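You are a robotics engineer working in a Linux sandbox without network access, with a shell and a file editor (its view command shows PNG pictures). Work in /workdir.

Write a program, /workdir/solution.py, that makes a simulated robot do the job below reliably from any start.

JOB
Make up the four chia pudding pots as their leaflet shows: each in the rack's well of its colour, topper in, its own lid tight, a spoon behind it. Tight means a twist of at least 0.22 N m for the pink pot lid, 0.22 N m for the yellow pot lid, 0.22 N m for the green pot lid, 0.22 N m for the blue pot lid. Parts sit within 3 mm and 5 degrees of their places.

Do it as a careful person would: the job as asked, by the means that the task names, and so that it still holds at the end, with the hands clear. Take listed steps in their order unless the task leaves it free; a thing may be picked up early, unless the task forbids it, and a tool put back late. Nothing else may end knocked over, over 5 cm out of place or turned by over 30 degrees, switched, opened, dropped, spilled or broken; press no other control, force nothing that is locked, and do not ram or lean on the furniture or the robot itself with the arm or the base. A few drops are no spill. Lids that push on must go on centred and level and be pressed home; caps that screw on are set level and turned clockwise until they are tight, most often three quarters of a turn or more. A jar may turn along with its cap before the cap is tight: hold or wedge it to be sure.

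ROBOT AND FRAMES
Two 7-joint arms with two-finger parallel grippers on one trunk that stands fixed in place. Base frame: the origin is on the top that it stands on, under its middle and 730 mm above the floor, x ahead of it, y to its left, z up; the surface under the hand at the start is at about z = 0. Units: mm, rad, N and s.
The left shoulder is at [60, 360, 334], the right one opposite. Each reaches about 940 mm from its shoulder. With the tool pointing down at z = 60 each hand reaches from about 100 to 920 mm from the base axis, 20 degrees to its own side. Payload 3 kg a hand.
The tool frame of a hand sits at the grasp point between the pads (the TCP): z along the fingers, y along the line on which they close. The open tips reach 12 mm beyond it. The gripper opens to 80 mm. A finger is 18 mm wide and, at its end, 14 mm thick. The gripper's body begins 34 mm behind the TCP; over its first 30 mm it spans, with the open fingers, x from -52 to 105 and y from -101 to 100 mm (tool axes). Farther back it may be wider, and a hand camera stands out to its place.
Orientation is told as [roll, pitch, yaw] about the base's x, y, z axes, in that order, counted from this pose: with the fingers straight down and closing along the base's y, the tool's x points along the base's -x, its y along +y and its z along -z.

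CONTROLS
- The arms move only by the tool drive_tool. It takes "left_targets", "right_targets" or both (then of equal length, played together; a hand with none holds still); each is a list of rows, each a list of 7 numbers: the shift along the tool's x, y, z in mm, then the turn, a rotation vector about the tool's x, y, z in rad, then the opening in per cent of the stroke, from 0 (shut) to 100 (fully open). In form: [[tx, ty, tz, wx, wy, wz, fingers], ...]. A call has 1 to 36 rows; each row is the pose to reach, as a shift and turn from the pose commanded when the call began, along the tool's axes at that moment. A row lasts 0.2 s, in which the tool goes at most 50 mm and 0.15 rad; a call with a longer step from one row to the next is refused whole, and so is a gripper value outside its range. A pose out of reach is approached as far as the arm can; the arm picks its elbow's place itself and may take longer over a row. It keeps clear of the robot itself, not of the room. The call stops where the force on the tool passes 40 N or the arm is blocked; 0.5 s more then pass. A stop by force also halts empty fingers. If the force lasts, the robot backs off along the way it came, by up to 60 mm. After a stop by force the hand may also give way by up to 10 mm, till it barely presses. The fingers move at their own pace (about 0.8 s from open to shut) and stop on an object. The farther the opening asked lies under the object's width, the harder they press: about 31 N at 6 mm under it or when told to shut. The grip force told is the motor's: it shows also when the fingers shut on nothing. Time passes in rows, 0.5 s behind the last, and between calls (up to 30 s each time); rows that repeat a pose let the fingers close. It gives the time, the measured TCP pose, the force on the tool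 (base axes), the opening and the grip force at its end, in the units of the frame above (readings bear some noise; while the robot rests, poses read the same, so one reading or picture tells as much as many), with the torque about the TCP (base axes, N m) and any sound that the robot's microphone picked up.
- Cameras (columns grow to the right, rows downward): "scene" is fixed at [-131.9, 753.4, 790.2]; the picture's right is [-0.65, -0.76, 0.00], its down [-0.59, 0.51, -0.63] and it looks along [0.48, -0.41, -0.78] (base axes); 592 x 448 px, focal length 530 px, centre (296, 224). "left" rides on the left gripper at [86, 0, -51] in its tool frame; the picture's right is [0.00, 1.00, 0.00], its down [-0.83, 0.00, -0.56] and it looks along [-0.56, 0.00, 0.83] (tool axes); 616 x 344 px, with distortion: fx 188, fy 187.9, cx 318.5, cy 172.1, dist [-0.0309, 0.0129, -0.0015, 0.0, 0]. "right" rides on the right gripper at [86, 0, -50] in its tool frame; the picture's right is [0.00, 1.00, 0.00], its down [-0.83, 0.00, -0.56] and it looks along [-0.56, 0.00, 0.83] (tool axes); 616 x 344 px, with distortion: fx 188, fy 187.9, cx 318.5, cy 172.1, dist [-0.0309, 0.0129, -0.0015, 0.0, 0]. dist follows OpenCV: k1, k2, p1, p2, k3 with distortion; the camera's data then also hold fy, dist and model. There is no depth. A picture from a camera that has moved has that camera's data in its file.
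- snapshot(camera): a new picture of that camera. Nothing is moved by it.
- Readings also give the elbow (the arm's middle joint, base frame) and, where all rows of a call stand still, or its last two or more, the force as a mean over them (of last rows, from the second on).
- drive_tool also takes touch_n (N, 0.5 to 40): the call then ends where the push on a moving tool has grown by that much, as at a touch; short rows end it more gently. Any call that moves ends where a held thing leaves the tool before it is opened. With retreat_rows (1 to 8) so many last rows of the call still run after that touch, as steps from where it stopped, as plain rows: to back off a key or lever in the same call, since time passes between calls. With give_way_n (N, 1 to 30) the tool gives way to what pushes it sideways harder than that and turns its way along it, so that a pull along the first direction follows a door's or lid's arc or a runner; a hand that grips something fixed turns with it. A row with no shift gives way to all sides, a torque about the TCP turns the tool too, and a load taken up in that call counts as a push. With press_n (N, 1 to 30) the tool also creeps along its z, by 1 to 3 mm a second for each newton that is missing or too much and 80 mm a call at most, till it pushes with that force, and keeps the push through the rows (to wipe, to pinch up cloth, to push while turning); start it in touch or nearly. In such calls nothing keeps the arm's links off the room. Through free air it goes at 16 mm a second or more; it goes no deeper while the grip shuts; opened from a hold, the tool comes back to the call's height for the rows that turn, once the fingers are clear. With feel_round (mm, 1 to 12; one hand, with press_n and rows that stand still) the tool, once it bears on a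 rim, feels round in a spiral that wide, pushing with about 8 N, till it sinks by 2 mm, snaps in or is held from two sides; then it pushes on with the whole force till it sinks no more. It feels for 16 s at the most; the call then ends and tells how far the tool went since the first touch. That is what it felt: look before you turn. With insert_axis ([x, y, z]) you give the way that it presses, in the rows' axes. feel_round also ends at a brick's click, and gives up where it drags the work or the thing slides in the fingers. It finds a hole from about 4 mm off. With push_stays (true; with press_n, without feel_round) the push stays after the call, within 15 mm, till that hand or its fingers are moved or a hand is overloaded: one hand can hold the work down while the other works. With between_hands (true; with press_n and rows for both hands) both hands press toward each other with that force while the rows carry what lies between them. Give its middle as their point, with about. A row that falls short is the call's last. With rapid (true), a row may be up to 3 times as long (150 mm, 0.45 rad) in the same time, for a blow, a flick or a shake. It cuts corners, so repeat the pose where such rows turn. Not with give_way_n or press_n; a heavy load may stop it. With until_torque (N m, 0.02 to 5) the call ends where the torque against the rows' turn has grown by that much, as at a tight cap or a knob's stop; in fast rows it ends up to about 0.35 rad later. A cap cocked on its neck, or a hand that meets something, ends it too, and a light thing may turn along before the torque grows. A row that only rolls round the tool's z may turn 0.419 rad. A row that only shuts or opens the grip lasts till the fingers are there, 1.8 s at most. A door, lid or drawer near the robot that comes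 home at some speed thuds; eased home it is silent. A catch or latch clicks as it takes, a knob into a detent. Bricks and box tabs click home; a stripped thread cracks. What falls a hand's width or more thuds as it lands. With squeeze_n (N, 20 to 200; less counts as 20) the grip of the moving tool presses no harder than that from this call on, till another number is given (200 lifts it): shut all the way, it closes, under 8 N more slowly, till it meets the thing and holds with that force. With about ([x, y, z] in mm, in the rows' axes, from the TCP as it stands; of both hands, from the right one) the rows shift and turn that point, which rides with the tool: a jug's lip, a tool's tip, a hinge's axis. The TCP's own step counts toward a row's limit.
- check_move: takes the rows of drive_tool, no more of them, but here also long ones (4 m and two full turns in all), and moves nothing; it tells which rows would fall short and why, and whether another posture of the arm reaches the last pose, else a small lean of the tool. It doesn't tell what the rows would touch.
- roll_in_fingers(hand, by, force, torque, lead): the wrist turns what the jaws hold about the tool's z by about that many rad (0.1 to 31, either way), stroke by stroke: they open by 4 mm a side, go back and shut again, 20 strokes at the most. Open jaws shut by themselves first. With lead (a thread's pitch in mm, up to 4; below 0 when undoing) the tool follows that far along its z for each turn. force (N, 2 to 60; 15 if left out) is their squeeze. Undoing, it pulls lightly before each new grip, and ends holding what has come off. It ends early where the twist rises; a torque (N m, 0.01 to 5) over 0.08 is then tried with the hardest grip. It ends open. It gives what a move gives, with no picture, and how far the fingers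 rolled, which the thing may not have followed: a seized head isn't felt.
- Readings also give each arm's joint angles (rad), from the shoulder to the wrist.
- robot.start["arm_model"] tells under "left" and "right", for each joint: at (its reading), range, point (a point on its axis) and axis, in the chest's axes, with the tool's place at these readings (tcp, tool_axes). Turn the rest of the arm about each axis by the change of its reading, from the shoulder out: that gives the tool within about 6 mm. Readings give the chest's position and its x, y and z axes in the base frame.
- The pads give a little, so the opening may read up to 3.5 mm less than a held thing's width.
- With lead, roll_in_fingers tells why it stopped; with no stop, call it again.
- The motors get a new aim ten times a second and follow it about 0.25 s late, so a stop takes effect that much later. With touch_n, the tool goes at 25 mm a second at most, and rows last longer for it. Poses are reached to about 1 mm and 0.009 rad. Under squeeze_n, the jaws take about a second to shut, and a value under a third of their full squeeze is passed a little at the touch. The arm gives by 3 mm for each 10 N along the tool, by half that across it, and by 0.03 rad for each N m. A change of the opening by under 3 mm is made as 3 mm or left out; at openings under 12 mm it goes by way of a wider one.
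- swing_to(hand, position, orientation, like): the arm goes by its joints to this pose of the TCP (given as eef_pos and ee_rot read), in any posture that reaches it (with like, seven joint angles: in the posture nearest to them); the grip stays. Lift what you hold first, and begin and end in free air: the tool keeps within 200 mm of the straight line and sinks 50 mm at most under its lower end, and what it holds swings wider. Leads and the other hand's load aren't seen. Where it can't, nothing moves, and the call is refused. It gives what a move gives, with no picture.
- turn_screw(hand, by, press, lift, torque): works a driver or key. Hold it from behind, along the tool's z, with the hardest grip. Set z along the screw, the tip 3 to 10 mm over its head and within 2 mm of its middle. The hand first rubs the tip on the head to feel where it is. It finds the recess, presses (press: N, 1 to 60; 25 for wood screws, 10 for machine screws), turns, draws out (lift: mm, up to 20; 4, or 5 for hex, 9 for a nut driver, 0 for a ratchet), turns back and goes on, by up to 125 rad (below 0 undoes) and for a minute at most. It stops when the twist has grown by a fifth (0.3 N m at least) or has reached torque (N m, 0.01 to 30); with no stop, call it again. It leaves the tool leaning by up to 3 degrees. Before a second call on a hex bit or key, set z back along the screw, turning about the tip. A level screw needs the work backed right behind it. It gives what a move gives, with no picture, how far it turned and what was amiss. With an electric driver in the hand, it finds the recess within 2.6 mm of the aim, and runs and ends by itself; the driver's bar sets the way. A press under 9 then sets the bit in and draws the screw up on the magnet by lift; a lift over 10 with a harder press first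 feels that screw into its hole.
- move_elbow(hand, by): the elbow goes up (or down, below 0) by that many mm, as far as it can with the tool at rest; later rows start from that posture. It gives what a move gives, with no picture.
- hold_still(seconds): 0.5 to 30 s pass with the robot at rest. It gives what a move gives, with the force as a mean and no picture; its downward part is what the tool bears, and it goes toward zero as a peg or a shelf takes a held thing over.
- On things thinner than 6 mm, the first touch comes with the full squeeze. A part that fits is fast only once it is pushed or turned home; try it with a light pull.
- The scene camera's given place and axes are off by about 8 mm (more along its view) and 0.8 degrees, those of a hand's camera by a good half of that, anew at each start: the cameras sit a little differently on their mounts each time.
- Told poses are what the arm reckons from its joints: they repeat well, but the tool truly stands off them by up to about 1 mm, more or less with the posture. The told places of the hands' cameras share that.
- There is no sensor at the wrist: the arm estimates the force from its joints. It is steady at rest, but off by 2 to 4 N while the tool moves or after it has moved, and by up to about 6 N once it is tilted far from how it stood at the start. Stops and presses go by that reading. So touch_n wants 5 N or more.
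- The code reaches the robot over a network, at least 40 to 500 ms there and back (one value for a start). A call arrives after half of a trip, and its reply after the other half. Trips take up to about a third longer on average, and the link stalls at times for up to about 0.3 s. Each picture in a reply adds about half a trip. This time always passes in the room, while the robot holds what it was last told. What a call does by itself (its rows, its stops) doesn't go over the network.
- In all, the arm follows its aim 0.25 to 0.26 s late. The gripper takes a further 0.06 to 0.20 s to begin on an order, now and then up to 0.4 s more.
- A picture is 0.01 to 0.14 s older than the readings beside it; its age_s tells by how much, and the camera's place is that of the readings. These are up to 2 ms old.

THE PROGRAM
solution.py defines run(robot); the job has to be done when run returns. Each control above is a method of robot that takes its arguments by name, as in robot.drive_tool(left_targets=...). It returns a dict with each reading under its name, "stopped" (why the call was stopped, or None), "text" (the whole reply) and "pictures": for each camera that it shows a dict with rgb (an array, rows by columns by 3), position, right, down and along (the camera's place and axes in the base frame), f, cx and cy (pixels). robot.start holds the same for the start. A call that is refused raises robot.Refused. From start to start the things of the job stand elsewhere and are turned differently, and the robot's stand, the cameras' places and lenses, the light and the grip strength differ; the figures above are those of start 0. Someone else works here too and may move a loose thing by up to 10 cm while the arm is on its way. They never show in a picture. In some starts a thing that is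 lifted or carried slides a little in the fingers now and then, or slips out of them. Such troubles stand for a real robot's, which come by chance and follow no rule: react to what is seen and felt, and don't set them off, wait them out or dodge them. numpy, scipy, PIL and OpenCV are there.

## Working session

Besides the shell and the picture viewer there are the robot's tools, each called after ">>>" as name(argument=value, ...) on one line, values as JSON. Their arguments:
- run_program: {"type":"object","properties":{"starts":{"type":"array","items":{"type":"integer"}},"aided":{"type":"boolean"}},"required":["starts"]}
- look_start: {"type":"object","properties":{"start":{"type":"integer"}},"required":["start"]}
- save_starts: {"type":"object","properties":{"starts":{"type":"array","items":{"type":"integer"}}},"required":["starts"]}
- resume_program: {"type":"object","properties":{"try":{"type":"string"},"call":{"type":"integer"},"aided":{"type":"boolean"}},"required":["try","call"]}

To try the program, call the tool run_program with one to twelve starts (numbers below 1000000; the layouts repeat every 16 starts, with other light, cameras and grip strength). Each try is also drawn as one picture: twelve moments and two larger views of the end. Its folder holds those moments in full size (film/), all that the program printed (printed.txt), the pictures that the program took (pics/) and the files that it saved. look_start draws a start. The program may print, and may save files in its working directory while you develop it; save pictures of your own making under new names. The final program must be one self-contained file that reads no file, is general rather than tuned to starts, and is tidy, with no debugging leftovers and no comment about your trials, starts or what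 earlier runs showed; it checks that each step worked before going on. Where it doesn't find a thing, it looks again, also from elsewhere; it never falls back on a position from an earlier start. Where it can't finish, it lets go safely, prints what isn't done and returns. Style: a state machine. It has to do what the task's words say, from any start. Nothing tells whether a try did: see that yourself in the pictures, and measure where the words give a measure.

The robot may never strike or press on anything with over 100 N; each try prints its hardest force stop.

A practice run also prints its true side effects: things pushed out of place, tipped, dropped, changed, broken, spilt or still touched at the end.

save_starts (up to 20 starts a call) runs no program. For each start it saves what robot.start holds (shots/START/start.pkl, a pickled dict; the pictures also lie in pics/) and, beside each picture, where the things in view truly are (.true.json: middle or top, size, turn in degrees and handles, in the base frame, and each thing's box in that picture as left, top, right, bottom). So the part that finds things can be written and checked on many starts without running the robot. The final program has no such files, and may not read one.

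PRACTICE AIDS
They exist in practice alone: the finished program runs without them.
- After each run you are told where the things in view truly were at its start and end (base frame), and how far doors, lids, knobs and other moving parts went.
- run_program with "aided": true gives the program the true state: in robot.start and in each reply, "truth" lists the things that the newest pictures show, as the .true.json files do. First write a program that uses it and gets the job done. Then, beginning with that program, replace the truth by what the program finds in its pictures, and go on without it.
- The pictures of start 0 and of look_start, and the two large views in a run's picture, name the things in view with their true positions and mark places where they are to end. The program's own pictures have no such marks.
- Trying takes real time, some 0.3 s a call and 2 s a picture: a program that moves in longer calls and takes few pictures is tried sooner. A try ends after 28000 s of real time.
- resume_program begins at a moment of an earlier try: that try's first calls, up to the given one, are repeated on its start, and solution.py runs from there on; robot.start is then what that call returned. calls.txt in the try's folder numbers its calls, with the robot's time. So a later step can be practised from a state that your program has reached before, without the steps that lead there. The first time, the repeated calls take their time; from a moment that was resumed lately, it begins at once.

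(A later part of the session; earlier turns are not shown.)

```bash
cd /workdir && wc -l src/*.py && cat src/a_geom.py src/b_arm.py src/c_sight.py
```

```text
   85 src/a_geom.py
  226 src/b_arm.py
  267 src/c_sight.py
  329 src/d_shapes.py
  324 src/e_room.py
  675 src/f_job.py
 1906 total
"""Make up four chia pudding pots: pots into the rack, toppers in, lids tight, spoons behind.

Units are mm, rad and N, in the robot's base frame. A hand's orientation is given as a yaw about
the vertical and a lean about its closing axis (above 0 the fingers point to the camera's side).
"""
import copy
import math
from dataclasses import dataclass, replace
from enum import Enum, auto
from itertools import product

import cv2
import numpy as np
from scipy import ndimage
from scipy.spatial import Delaunay
from scipy.spatial.transform import Rotation

rad = math.radians
UP = np.array([0.0, 0.0, 1.0])
FINGERS_DOWN = np.diag([-1.0, 1.0, -1.0])


class Trouble(Exception):
    """A step did not work; the text says how."""


# ---------------------------------------------------------------------------------------------
# Geometry
# ---------------------------------------------------------------------------------------------

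def vec(*values):
    return np.array(values, float)


def at_height(point, z):
    return vec(point[0], point[1], z)


def norm(v):
    return float(np.linalg.norm(v))


def unit(v):
    return v / max(norm(v), 1e-9)


def wrap(angle):
    return (angle + math.pi) % math.tau - math.pi


def ramp(value, middle, width):
    return np.clip((value - middle) / width + 0.5, 0, 1)


def heading(angle):
    return vec(math.cos(angle), math.sin(angle), 0.0)


def rot_z(a):
    c, s = math.cos(a), math.sin(a)
    return np.array([[c, -s, 0], [s, c, 0], [0, 0, 1]])


def rot_y(a):
    c, s = math.cos(a), math.sin(a)
    return np.array([[c, 0, s], [0, 1, 0], [-s, 0, c]])


def rot_vec(w):
    return Rotation.from_rotvec(w).as_matrix()


def turn_between(a, b):
    """The rotation vector, in the axes of a, that turns orientation a into b."""
    return Rotation.from_matrix(a.T @ b).as_rotvec()


def attitude(yaw, lean=0.0):
    return rot_z(yaw) @ rot_y(lean) @ FINGERS_DOWN


def yaw_and_lean(axes):
    yaw = math.atan2(-axes[0, 1], axes[1, 1])
    return yaw, math.atan2(-axes[:, 2] @ heading(yaw), -axes[2, 2])


# ---------------------------------------------------------------------------------------------
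# Arms
# ---------------------------------------------------------------------------------------------

UPPER_ARM, FOREARM, FOREARM_BEND = 326.6, 392.8, 0.2116
WRIST_TO_TCP, WRIST_OFFSET = 207.0, 88.0
WRIST_NEAREST, WRIST_FARTHEST, ELBOW_ROOM, MOST_INTRUSION = 209.0, 705.0, 340.0, 140.0
ROLL_RANGE = (-3.45, 1.9)
HOME_BEARING, HOME_JOINTS = rad(60), [-1.05, -0.8, 0.0, 2.6, 0.0, 1.35, 0.0]
ROW_SHIFT, ROW_TURN, ROWS_PER_CALL = 40.0, 0.13, 36
FULL_OPENING, TOUCH, STIFFNESS = 80.0, 7.0, 2.6

# A finger in two parts, as corners (outward from the pad's face, along the tool's z).
FINGER_PARTS = (((0, 13), (15, 13), (0, -10), (15, -10)), ((3, -8), (16, -6), (28, -21), (28, -37), (12, -37)))


def straight(start, end, shift=ROW_SHIFT):
    """The poses, a row apart, that lead from one (point, axes) pose to another."""
    (p0, a0), (p1, a1) = start, end
    w = turn_between(a0, a1)
    n = max(1, math.ceil(norm(p1 - p0) / shift), math.ceil(norm(w) / ROW_TURN))
    return [(p0 + (p1 - p0) * k / n, a0 @ rot_vec(w * k / n)) for k in range(1, n + 1)]


class Arm:
    """One arm: its last readings, what it can reach, and its moves."""

    def __init__(self, robot, side):
        self.robot, self.side = robot, side
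        self.readings = robot.start
        self.shoulder = vec(*robot.start["chest position"]) + robot.start["arm_model"][side]["point"][0]
        self.outward = 1 if side == "left" else -1
        self.home = at_height(self.shoulder + 320 * heading(self.outward * HOME_BEARING), 400)
        self.opening = self.width
        self.camera = Camera(self)

    def read(self, name):
        return np.array(self.readings[f"{self.side}_{name}"], float)

    @property
    def place(self):
        return self.read("eef_pos")

    @property
    def axes(self):
        return Rotation.from_euler("xyz", self.read("ee_rot")).as_matrix() @ FINGERS_DOWN

    @property
    def pose(self):
        return self.place, self.axes

    @property
    def width(self):
        return float(self.read("grip_width"))

    @property
    def force(self):
        return self.read("ft_force")

    def bearing(self, point):
        return math.atan2(point[1] - self.shoulder[1], point[0] - self.shoulder[0])

    def radius(self, point):
        return norm(point[:2] - self.shoulder[:2])

    def swivel(self, point, yaw):
        """The yaw relative to the arm's bearing, on the turn that the last joint can make."""
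        middle = self.outward * sum(ROLL_RANGE) / 2
        return middle + wrap(yaw - self.bearing(point) - middle)

    def margin(self, point, axes):
        """How far inside the reach a pose lies with the elbow up, in mm; below 0 it is outside."""
        along = axes[:, 2]
        flange = point - WRIST_TO_TCP * along - self.shoulder
        forearm = ahead = unit(at_height(flange, 0))
        for _ in range(4):
            offset = unit(forearm - (forearm @ along) * along)
            offset *= math.copysign(1, offset @ np.cross(along, np.cross(UP, ahead)))
            wrist = flange - WRIST_OFFSET * offset
            span = norm(wrist)
            cosine = (FOREARM ** 2 + span ** 2 - UPPER_ARM ** 2) / (2 * FOREARM * span)
            dip = math.acos(np.clip(cosine, -1, 1)) - FOREARM_BEND - math.asin(wrist[2] / span)
            forearm = math.cos(dip) * unit(at_height(wrist, 0)) - math.sin(dip) * UP
        roll = self.outward * math.atan2(-offset @ axes[:, 1], -offset @ axes[:, 0])
        middle, half = sum(ROLL_RANGE) / 2, (ROLL_RANGE[1] - ROLL_RANGE[0]) / 2
        bend = math.atan2(forearm @ offset, forearm @ along)
        return min(span - WRIST_NEAREST, WRIST_FARTHEST - span, MOST_INTRUSION - self.intrusion(point, axes),
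                   100 * (half - abs(wrap(roll - middle))), 100 * (bend + 0.4), 100 * (2.95 - bend))

    def intrusion(self, point, axes):
        """How far the wrist is inside the room that is best left to the other arm's shoulder."""
        wrist = point - WRIST_TO_TCP * axes[:, 2]
        return max(0.0, ELBOW_ROOM - norm((wrist - self.shoulder * (1, -1, 1))[:2]))

    def within_reach(self, point, axes):
        """The point, moved along its radius toward the middle of the reach as far as needed."""
        step = heading(self.bearing(point)) * math.copysign(6, 500 - self.radius(point))
        tries = [point + k * step for k in range(40)]
        return next((moved for moved in tries if self.margin(moved, axes) > 4), point)

    def arc(self, start, point, yaw, lean, height, lane):
        """Poses that lead from a pose up to a height, round the shoulder, and down to a point.

        With a lane the hand goes to that x first, and keeps to it while it crosses and turns.
        """
        place, (yaw0, lean0) = start[0], yaw_and_lean(start[1])
        swivel0 = self.swivel(place, yaw0)
        if norm(place - self.place) < 1:
            roll = self.outward * self.read("joint angles")[6]
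            swivel0 = roll + wrap(swivel0 - roll)
        first = vec(self.bearing(place), self.radius(place), max(height, place[2]), swivel0, lean0)
        last = vec(self.bearing(point), self.radius(point), max(height, point[2]), self.swivel(point, yaw), lean)
        level = []
        for share in np.linspace(0, 1, 41):
            bearing, radius, z, swivel, tilt = first + (last - first) * (ramp(share, 0.5, 0.6) if lane else share)
            axes = attitude(bearing + swivel, tilt)
            passed = at_height(self.shoulder + radius * heading(bearing), z)
            if lane:
                passed[0] += (lane - passed[0]) * min(1.0, 5 * share, 5 * (1 - share))
            level.append((self.within_reach(passed, axes), axes))
        across = level[:1]
        for pose, following in zip(level[1:], level[2:] + [None]):
            if following is None or len(straight(across[-1], following)) > 1:
                across += straight(across[-1], pose)
        return straight(start, level[0]), across[1:], straight(level[-1], (point, attitude(yaw, lean)))

    def rows(self, poses):
        """Poses as rows, whose turns run on smoothly beyond half a turn."""
        place, axes = self.pose
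        percent = float(np.clip(100 * self.opening / FULL_OPENING, 0, 100))
        rows, last = [], np.zeros(3)
        for point, turned in poses:
            turn = turn_between(axes, turned)
            last = min((turn + k * math.tau * unit(turn) for k in (0, -1, 1)), key=lambda w: norm(w - last))
            rows.append([*map(float, axes.T @ (point - place)), *map(float, last), percent])
        return {f"{self.side}_targets": rows}

    def can_follow(self, before, way, after):
        some = way[::-math.ceil(len(way) / (ROWS_PER_CALL - len(before) - len(after)))][::-1]
        return "fall short" not in self.robot.check_move(**self.rows([*before, *some, *after]))["text"]

    def send(self, poses, **options):
        self.readings = self.robot.drive_tool(**self.rows(poses), **options)
        return self.readings["stopped"]

    def follow(self, poses, **options):
        """Go through (point, axes) poses. Gives the reason if the arm was stopped on the way."""
        left = poses[:1] + [row for pair in zip(poses, poses[1:]) for row in straight(*pair)] + poses[-1:]
        while left:
            rows = straight(self.pose, left[0]) + left[1:]
            rows, left = rows[:ROWS_PER_CALL], rows[ROWS_PER_CALL:]
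            stopped = self.send(rows, **options)
            if stopped:
                return stopped
            if norm(self.place - rows[-1][0]) > 6 or norm(turn_between(self.axes, rows[-1][1])) > 0.08:
                raise Trouble(f"the {self.side} arm cannot go on")
        return None

    def move(self, poses):
        stopped = self.follow(poses)
        if stopped:
            raise Trouble(f"the {self.side} arm was stopped on its way ({stopped})")

    def move_to(self, point, axes=None):
        self.move([(point, self.axes if axes is None else axes)])

    def settle_at(self, point, axes):
        for _ in range(3):
            self.move_to(point, axes)
            if norm((self.place - point) * (1, 1, 0.3)) < 0.45 and norm(turn_between(self.axes, axes)) < 0.008:
                break

    def feel_to(self, point, axes, touch=TOUCH):
        """Go gently toward a point. Tells whether something was met on the way."""
        return bool(self.follow(straight(self.pose, (point, axes), 4.5), touch_n=touch))

    def is_barred(self, point, axes, touch=TOUCH):
        """Feel toward a point. Tells whether something is in the way: one touch may be the joints' friction."""
        for _ in range(3):
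            last = self.place
            if not self.feel_to(point, axes, touch) or norm(self.place - point) < 2.5:
                return False
        return norm(self.place - last) < 2 or self.feel_to(point, axes, touch)

    def stay(self, rows, **options):
        return self.send([self.pose] * rows, **options)

    def pressing(self, push):
        """The options of a call in which the tool presses straight down."""
        return {"press_n": push, "insert_axis": [float(value) for value in self.axes.T @ -UP]}

    def ease_off(self):
        """Take back the way by which the arm has given under a downward push."""
        if self.force[2] > 4:
            self.send([(self.place + (self.force[2] - 2) / STIFFNESS * UP, self.axes)] * 2)

    def spin(self, angle, **options):
        """Turn about the vertical through the TCP. Gives the reason if the turn was stopped."""
        place, axes = self.pose
        count = math.ceil(abs(angle) / ROW_TURN)
        return self.send([(place, rot_z(angle * k / count) @ axes) for k in range(1, count + 1)], **options)

    def travel(self, way):
        """Follow a route, and bring the elbow back up if it has wandered to the side."""
        self.move(way)
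        if abs(self.read("joint angles")[2]) > 0.3:
            self.readings = self.robot.move_elbow(hand=self.side, by=300)

    def swing_home(self):
        """Rise and go by the joints to the parking place, into a posture with the elbow up."""
        self.move_to(self.within_reach(at_height(self.place, max(self.place[2], 300)), self.axes))
        self.readings = self.robot.swing_to(hand=self.side, position=self.home.tolist(), like=HOME_JOINTS,
                                            orientation=[0.0, 0.0, self.bearing(self.home)])

    def set_opening(self, opening):
        self.opening = opening
        self.stay(2)

    def close_on(self, width, name):
        self.set_opening(0)
        if abs(self.width - width) > 3:
            raise Trouble(f"the fingers closed to {self.width:.0f} mm instead of on the {name}")



# ---------------------------------------------------------------------------------------------
# Pictures
# ---------------------------------------------------------------------------------------------

# Hue ranges (degrees) and least strengths of the colours, in the plane of log(R/G) and log(B/G).
HUES = {"pink": (11, 50, 0.22), "yellow": (-100, -71, 0.55), "green": (-170, -110, 0.25),
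        "blue": (105, 160, 0.25), "red": (-14, 11, 0.45), "brown": (-70, -30, 0.17), "rose": (-3, 50, 0.22)}


def look_up(image, pixels):
    """The image's values at pixels (an array of any shape, by 2), interpolated."""
    flat = pixels.reshape(-1, 2).astype(np.float32)
    padded = np.zeros((len(flat) // 512 + 1, 512, 2), np.float32)
    padded.reshape(-1, 2)[:len(flat)] = flat
    values = cv2.remap(image, padded, None, cv2.INTER_LINEAR, borderMode=cv2.BORDER_REPLICATE)
    return values.reshape(-1, *image.shape[2:])[:len(flat)].reshape(pixels.shape[:-1] + image.shape[2:])


def told_pose(data):
    return vec(*data["position"]), np.array([data["right"], data["down"], data["along"]], float).T


class Camera:
    """A hand's camera: its told seat on the tool, the error of that seat, and its colour cast."""

    def __init__(self, arm):
        self.arm = arm
        place, axes = told_pose(arm.robot.start["pictures"][arm.side])
        self.seat = arm.axes.T @ (place - arm.place), arm.axes.T @ axes
        self.error = np.zeros(6)
        self.cast = np.zeros(2)

    def snap(self):
        data = self.arm.robot.snapshot(camera=self.arm.side)["pictures"][self.arm.side]
        return Picture(self, data, self.arm.width)


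class Picture:
    def __init__(self, camera, data, opening):
        self.camera, self.opening = camera, opening
        self.told_place, self.told_axes = told_pose(data)
        self.tool_axes = self.told_axes @ camera.seat[1].T
        self.tool_place = self.told_place - self.tool_axes @ camera.seat[0]
        self.focal = vec(data["f"], data.get("fy", data["f"]))
        self.centre = vec(data["cx"], data["cy"])
        self.distortion = vec(*data.get("dist", np.zeros(5)))
        self.rgb = cv2.GaussianBlur(np.asarray(data["rgb"], np.float32), (0, 0), 0.6)
        self.renew()

    @property
    def eye(self):
        return self.told_place + self.told_axes @ self.camera.error[:3]

    def project(self, points, error=None):
        """Pixels of points; those behind the camera or far to its side land outside the picture."""
        error = self.camera.error if error is None else error
        local = (points - self.told_place - self.told_axes @ error[:3]) @ (self.told_axes @ rot_vec(error[3:]))
        depth = np.maximum(local[..., 2], np.hypot(local[..., 0], local[..., 1]) / 2.6 + 1e-6)
        x, y = local[..., 0] / depth, local[..., 1] / depth
        k1, k2, p1, p2, k3 = self.distortion
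        r2 = x * x + y * y
        gain = 1 + r2 * (k1 + r2 * (k2 + r2 * k3))
        return self.centre + self.focal * np.stack([x * gain + 2 * p1 * x * y + p2 * (r2 + 2 * x * x),
                                                    y * gain + p1 * (r2 + 2 * y * y) + 2 * p2 * x * y], -1)

    def hide(self, points):
        """Leave out of account the part of the picture that a convex body covers."""
        hull = cv2.convexHull(self.project(points).round().astype(np.int32))
        cv2.fillConvexPoly(self.clear, hull, 0)
        cv2.polylines(self.clear, [hull], True, 0, 5 if self.camera.error.any() else 25)

    def renew(self):
        """Begin afresh with the camera as it is now known, leaving out only the hand."""
        self.shades = {}
        self.clear = np.zeros(self.rgb.shape[:2], np.float32)
        self.clear[3:-24, 3:-3] = 1
        for side in (-1, 1):
            for joint in FINGER_PARTS:
                corners = np.array([(x, side * (self.opening / 2 + y), z) for x in (-12, 12) for y, z in joint])
                self.hide(self.tool_place + corners @ self.tool_axes.T)

    def sample(self, image, points):
        """An image's values at those of some points that are in view."""
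        pixels = self.project(points)
        return look_up(image, pixels)[look_up(self.clear, pixels) > 0.9]

    def chroma(self):
        if "chroma" not in self.shades:
            logs = np.log(self.rgb + 4)
            self.shades["chroma"] = logs[..., [0, 2]] - logs[..., [1]] - self.camera.cast.astype(np.float32)
        return self.shades["chroma"]

    def shade(self, name):
        """A map, from 0 to 1, of how well each pixel shows a colour."""
        if name not in self.shades:
            red, blue = np.moveaxis(self.chroma(), -1, 0)
            strength = np.hypot(red, blue)
            if name == "grey":
                shade = 1 - ramp(strength, 0.2, 0.2)
            elif name == "slate":
                shade = ramp(blue - red, -0.05, 0.4) * ramp(-strength, -0.45, 0.2)
            elif name == "light":
                shade = np.log(self.rgb.min(-1) + 4) / math.log(260)
            else:
                low, high, least = HUES[name]
                hue = np.degrees(np.arctan2(blue, red))
                shade = ramp(hue, low, 6) * ramp(-hue, -high, 6) * ramp(strength, least, 0.12)
            self.shades[name] = shade.astype(np.float32)
        return self.shades[name]

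    def edges_near(self, pixels, normals, cue, reach):
        """Along each normal, the way to the edge at which the cue ends, and whether there is one."""
        step, side = 0.5, 4
        ways = np.arange(-reach - step * side, reach + step * (side + 0.5), step)
        probes = pixels[:, None] + normals[:, None] * ways[None, :, None]
        colours = look_up(self.rgb, probes)
        inner, here, outer = slice(None, -2 * side), slice(side, -side), slice(2 * side, None)
        if cue == "white":
            level = colours.min(-1)
            slope = np.maximum(-np.gradient(level, step, axis=1), 0)[:, here]
            gate = ramp(slope / (level.max(1, keepdims=True) + 10), 0.04, 0.04)
            gate *= look_up(self.shade("grey"), probes)[:, 2:-2 * side + 2] * 0.7 + 0.3
        elif cue == "ridge":
            level = colours.min(-1)
            slope = np.maximum(level[:, here] - (level[:, inner] + level[:, outer]) / 2, 0)
            gate = ramp((level[:, here] - np.maximum(level[:, inner], level[:, outer])) / (level[:, here] + 10), 0.02, 0.08)
            gate *= look_up(self.shade("grey"), probes)[:, here] * 0.7 + 0.3
        else:
            slope = np.linalg.norm(np.gradient(colours, step, axis=1), axis=-1)[:, here]
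            if cue == "any":
                gate = ramp(slope / (colours.max((1, 2))[:, None] + 10), 0.05, 0.05)
            else:
                shade = look_up(self.shade(cue), probes)
                gate = np.maximum(shade[:, inner] - shade[:, outer], 0)
        peaks = np.zeros_like(slope)
        peaks[:, 1:-1] = (slope[:, 1:-1] >= slope[:, :-2]) & (slope[:, 1:-1] > slope[:, 2:])
        merit = peaks * gate * np.sqrt(slope) * (1 - 0.5 * (ways[here] / reach) ** 2)
        rows, best = np.arange(len(pixels)), np.clip(merit.argmax(1), 1, merit.shape[1] - 2)
        before, top, after = slope[rows, best - 1], slope[rows, best], slope[rows, best + 1]
        fine = np.clip((after - before) / (2 * (2 * top - before - after) + 1e-6), -0.5, 0.5)
        return ways[here][best] + step * fine, (merit[rows, best] > 0) & (gate[rows, best] > 0.25)


# ---------------------------------------------------------------------------------------------
# Fitting shapes to pictures
# ---------------------------------------------------------------------------------------------

@dataclass
class Edge:
    """Points of an outline, the way it runs, the side on which its cue is seen, and that cue."""
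    points: np.ndarray
    along: np.ndarray
    inward: np.ndarray
    cue: str

    def where(self, keep):
        return Edge(self.points[keep], self.along[keep], self.inward[keep], self.cue)

    def moved(self, shift):
        return Edge(self.points + shift, self.along, self.inward, self.cue)


@dataclass
class Fit:
    place: np.ndarray
    axes: np.ndarray
    count: int
    sought: int
    camera_error: np.ndarray

    @property
    def support(self):
        return self.count / max(self.sought, 1)

    def holds(self, support, count=20):
        return self.support >= support and self.count >= count

    @property
    def tilt(self):
        return math.acos(np.clip(self.axes[2, 2], -1, 1))


def trace(outline, picture, place, axes, error, reach):
    """Find a shape's outline near where it is expected: points, pixels found, normals, number sought."""
    points, found, normals, sought = [np.zeros((0, 3))], [np.zeros((0, 2))], [np.zeros((0, 2))], 0
    for edge in outline(axes.T @ (picture.eye - place)):
        pixels, ahead, inside = (picture.project(place + (edge.points + shift) @ axes.T, error)
                                 for shift in (0, 0.2 * edge.along, 0.2 * edge.inward))
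        normal = (ahead - pixels)[:, ::-1] * (1, -1)
        normal /= np.linalg.norm(normal, axis=1, keepdims=True) + 1e-9
        normal *= np.where((normal * (inside - pixels)).sum(1, keepdims=True) > 0, -1, 1)
        seen = look_up(picture.clear, pixels) > 0.5
        if seen.any():
            way, good = picture.edges_near(pixels[seen], normal[seen], edge.cue, reach)
            points.append(edge.points[seen][good])
            found.append((pixels[seen] + way[:, None] * normal[seen])[good])
            normals.append(normal[seen][good])
            sought += seen.sum()
    return np.vstack(points), np.vstack(found), np.vstack(normals), sought


def fit_shape(outline, pictures, place, axes, spread, reaches=(6, 4, 2.5, 2), yaw=0.0, calibrate=False):
    """Fit a shape's pose, and on request the camera's error, to the edges in some pictures.

    spread tells how far the shape may be from the guess, in the base's axes turned by yaw: along
    x, y and z, then in its turns about these.
    """
    sigmas = np.concatenate([spread, vec(6, 6, 6, 0.012, 0.012, 0.012) * calibrate])
    free, frame = np.flatnonzero(sigmas), rot_z(yaw)

    def state(values, picture):
        change = values * sigmas
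        return place + frame @ change[:3], rot_vec(frame @ change[3:6]) @ axes, picture.camera.error + change[6:]

    def misses(values):
        parts = []
        for picture, (points, found, normals, _) in zip(pictures, traces):
            at, turned, error = state(values, picture)
            parts.append(((picture.project(at + points @ turned.T, error) - found) * normals).sum(1))
        return np.concatenate(parts)

    values = np.zeros(12)
    for reach in reaches:
        traces = [trace(outline, picture, *state(values, picture), reach) for picture in pictures]
        for scale in (reach / 3, reach / 4, reach / 5):
            miss = misses(values)
            slopes = np.array([(misses(values + 1e-3 * np.eye(12)[k]) - miss) / 1e-3 for k in free])
            weighted = slopes / (1 + (miss / scale) ** 2)
            values[free] -= np.linalg.solve(weighted @ slopes.T + np.eye(len(free)), weighted @ miss + values[free])
    close = int((np.abs(misses(values)) < 0.8).sum())
    at, turned, error = state(values, pictures[-1])
    return Fit(at, turned, close, sum(sought for *_, sought in traces), error)


def search(shape, pictures, centre, half_size, z=0.0, count=4):
    """The poses, best first, in which a shape's template matches the pictures seen as plans."""
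    cell, band, rim = 2.0, 5.0, 190.0 if len(shape.turns) > 1 else 40.0
    xs, ys = (np.arange(-half - rim, half + rim + 1, cell) + middle for half, middle in zip(half_size, centre))
    ground = np.stack([*np.meshgrid(xs, ys, indexing="ij"), np.full((len(xs), len(ys)), z)], -1)
    around = np.stack(np.meshgrid(*[np.arange(-rim, rim + 1, cell)] * 2, indexing="ij"), -1)
    plans, scores = {}, []
    for turn in shape.turns:
        score = 0
        for cue, height, outside in shape.template(*np.moveaxis(around @ rot_z(turn)[:2, :2], -1, 0)):
            if (cue, height) not in plans:
                plans[cue, height] = mean_plan(pictures, cue, ground + height * UP)
            inner, outer = (outside < 0) & (outside > -band), (outside >= 0) & (outside < band)
            score += cv2.filter2D(plans[cue, height], -1, inner / inner.sum() - outer / outer.sum())
        scores.append(score)
    skip = int(rim / cell)
    scores, ground = np.array(scores)[:, skip:-skip, skip:-skip], ground[skip:-skip, skip:-skip]
    best = scores.max(0)
    peaks = np.argwhere((best == ndimage.maximum_filter(best, 15)) & (best > 0.01))
    peaks = sorted(map(tuple, peaks), key=lambda peak: -best[peak])[:count]
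    return [(ground[i, j], rot_z(shape.turns[scores[:, i, j].argmax()])) for i, j in peaks]


def mean_plan(pictures, cue, points):
    """A cue's mean at level points over the pictures that show them, the nearer counting more."""
    total = weights = 0
    for picture in pictures:
        pixels = picture.project(points)
        weight = look_up(picture.clear, pixels) * (300 / np.linalg.norm(points - picture.eye, axis=-1)) ** 2
        total, weights = total + weight * look_up(picture.shade(cue), pixels), weights + weight
    return (total / (weights + 1e-6)).astype(np.float32)
```

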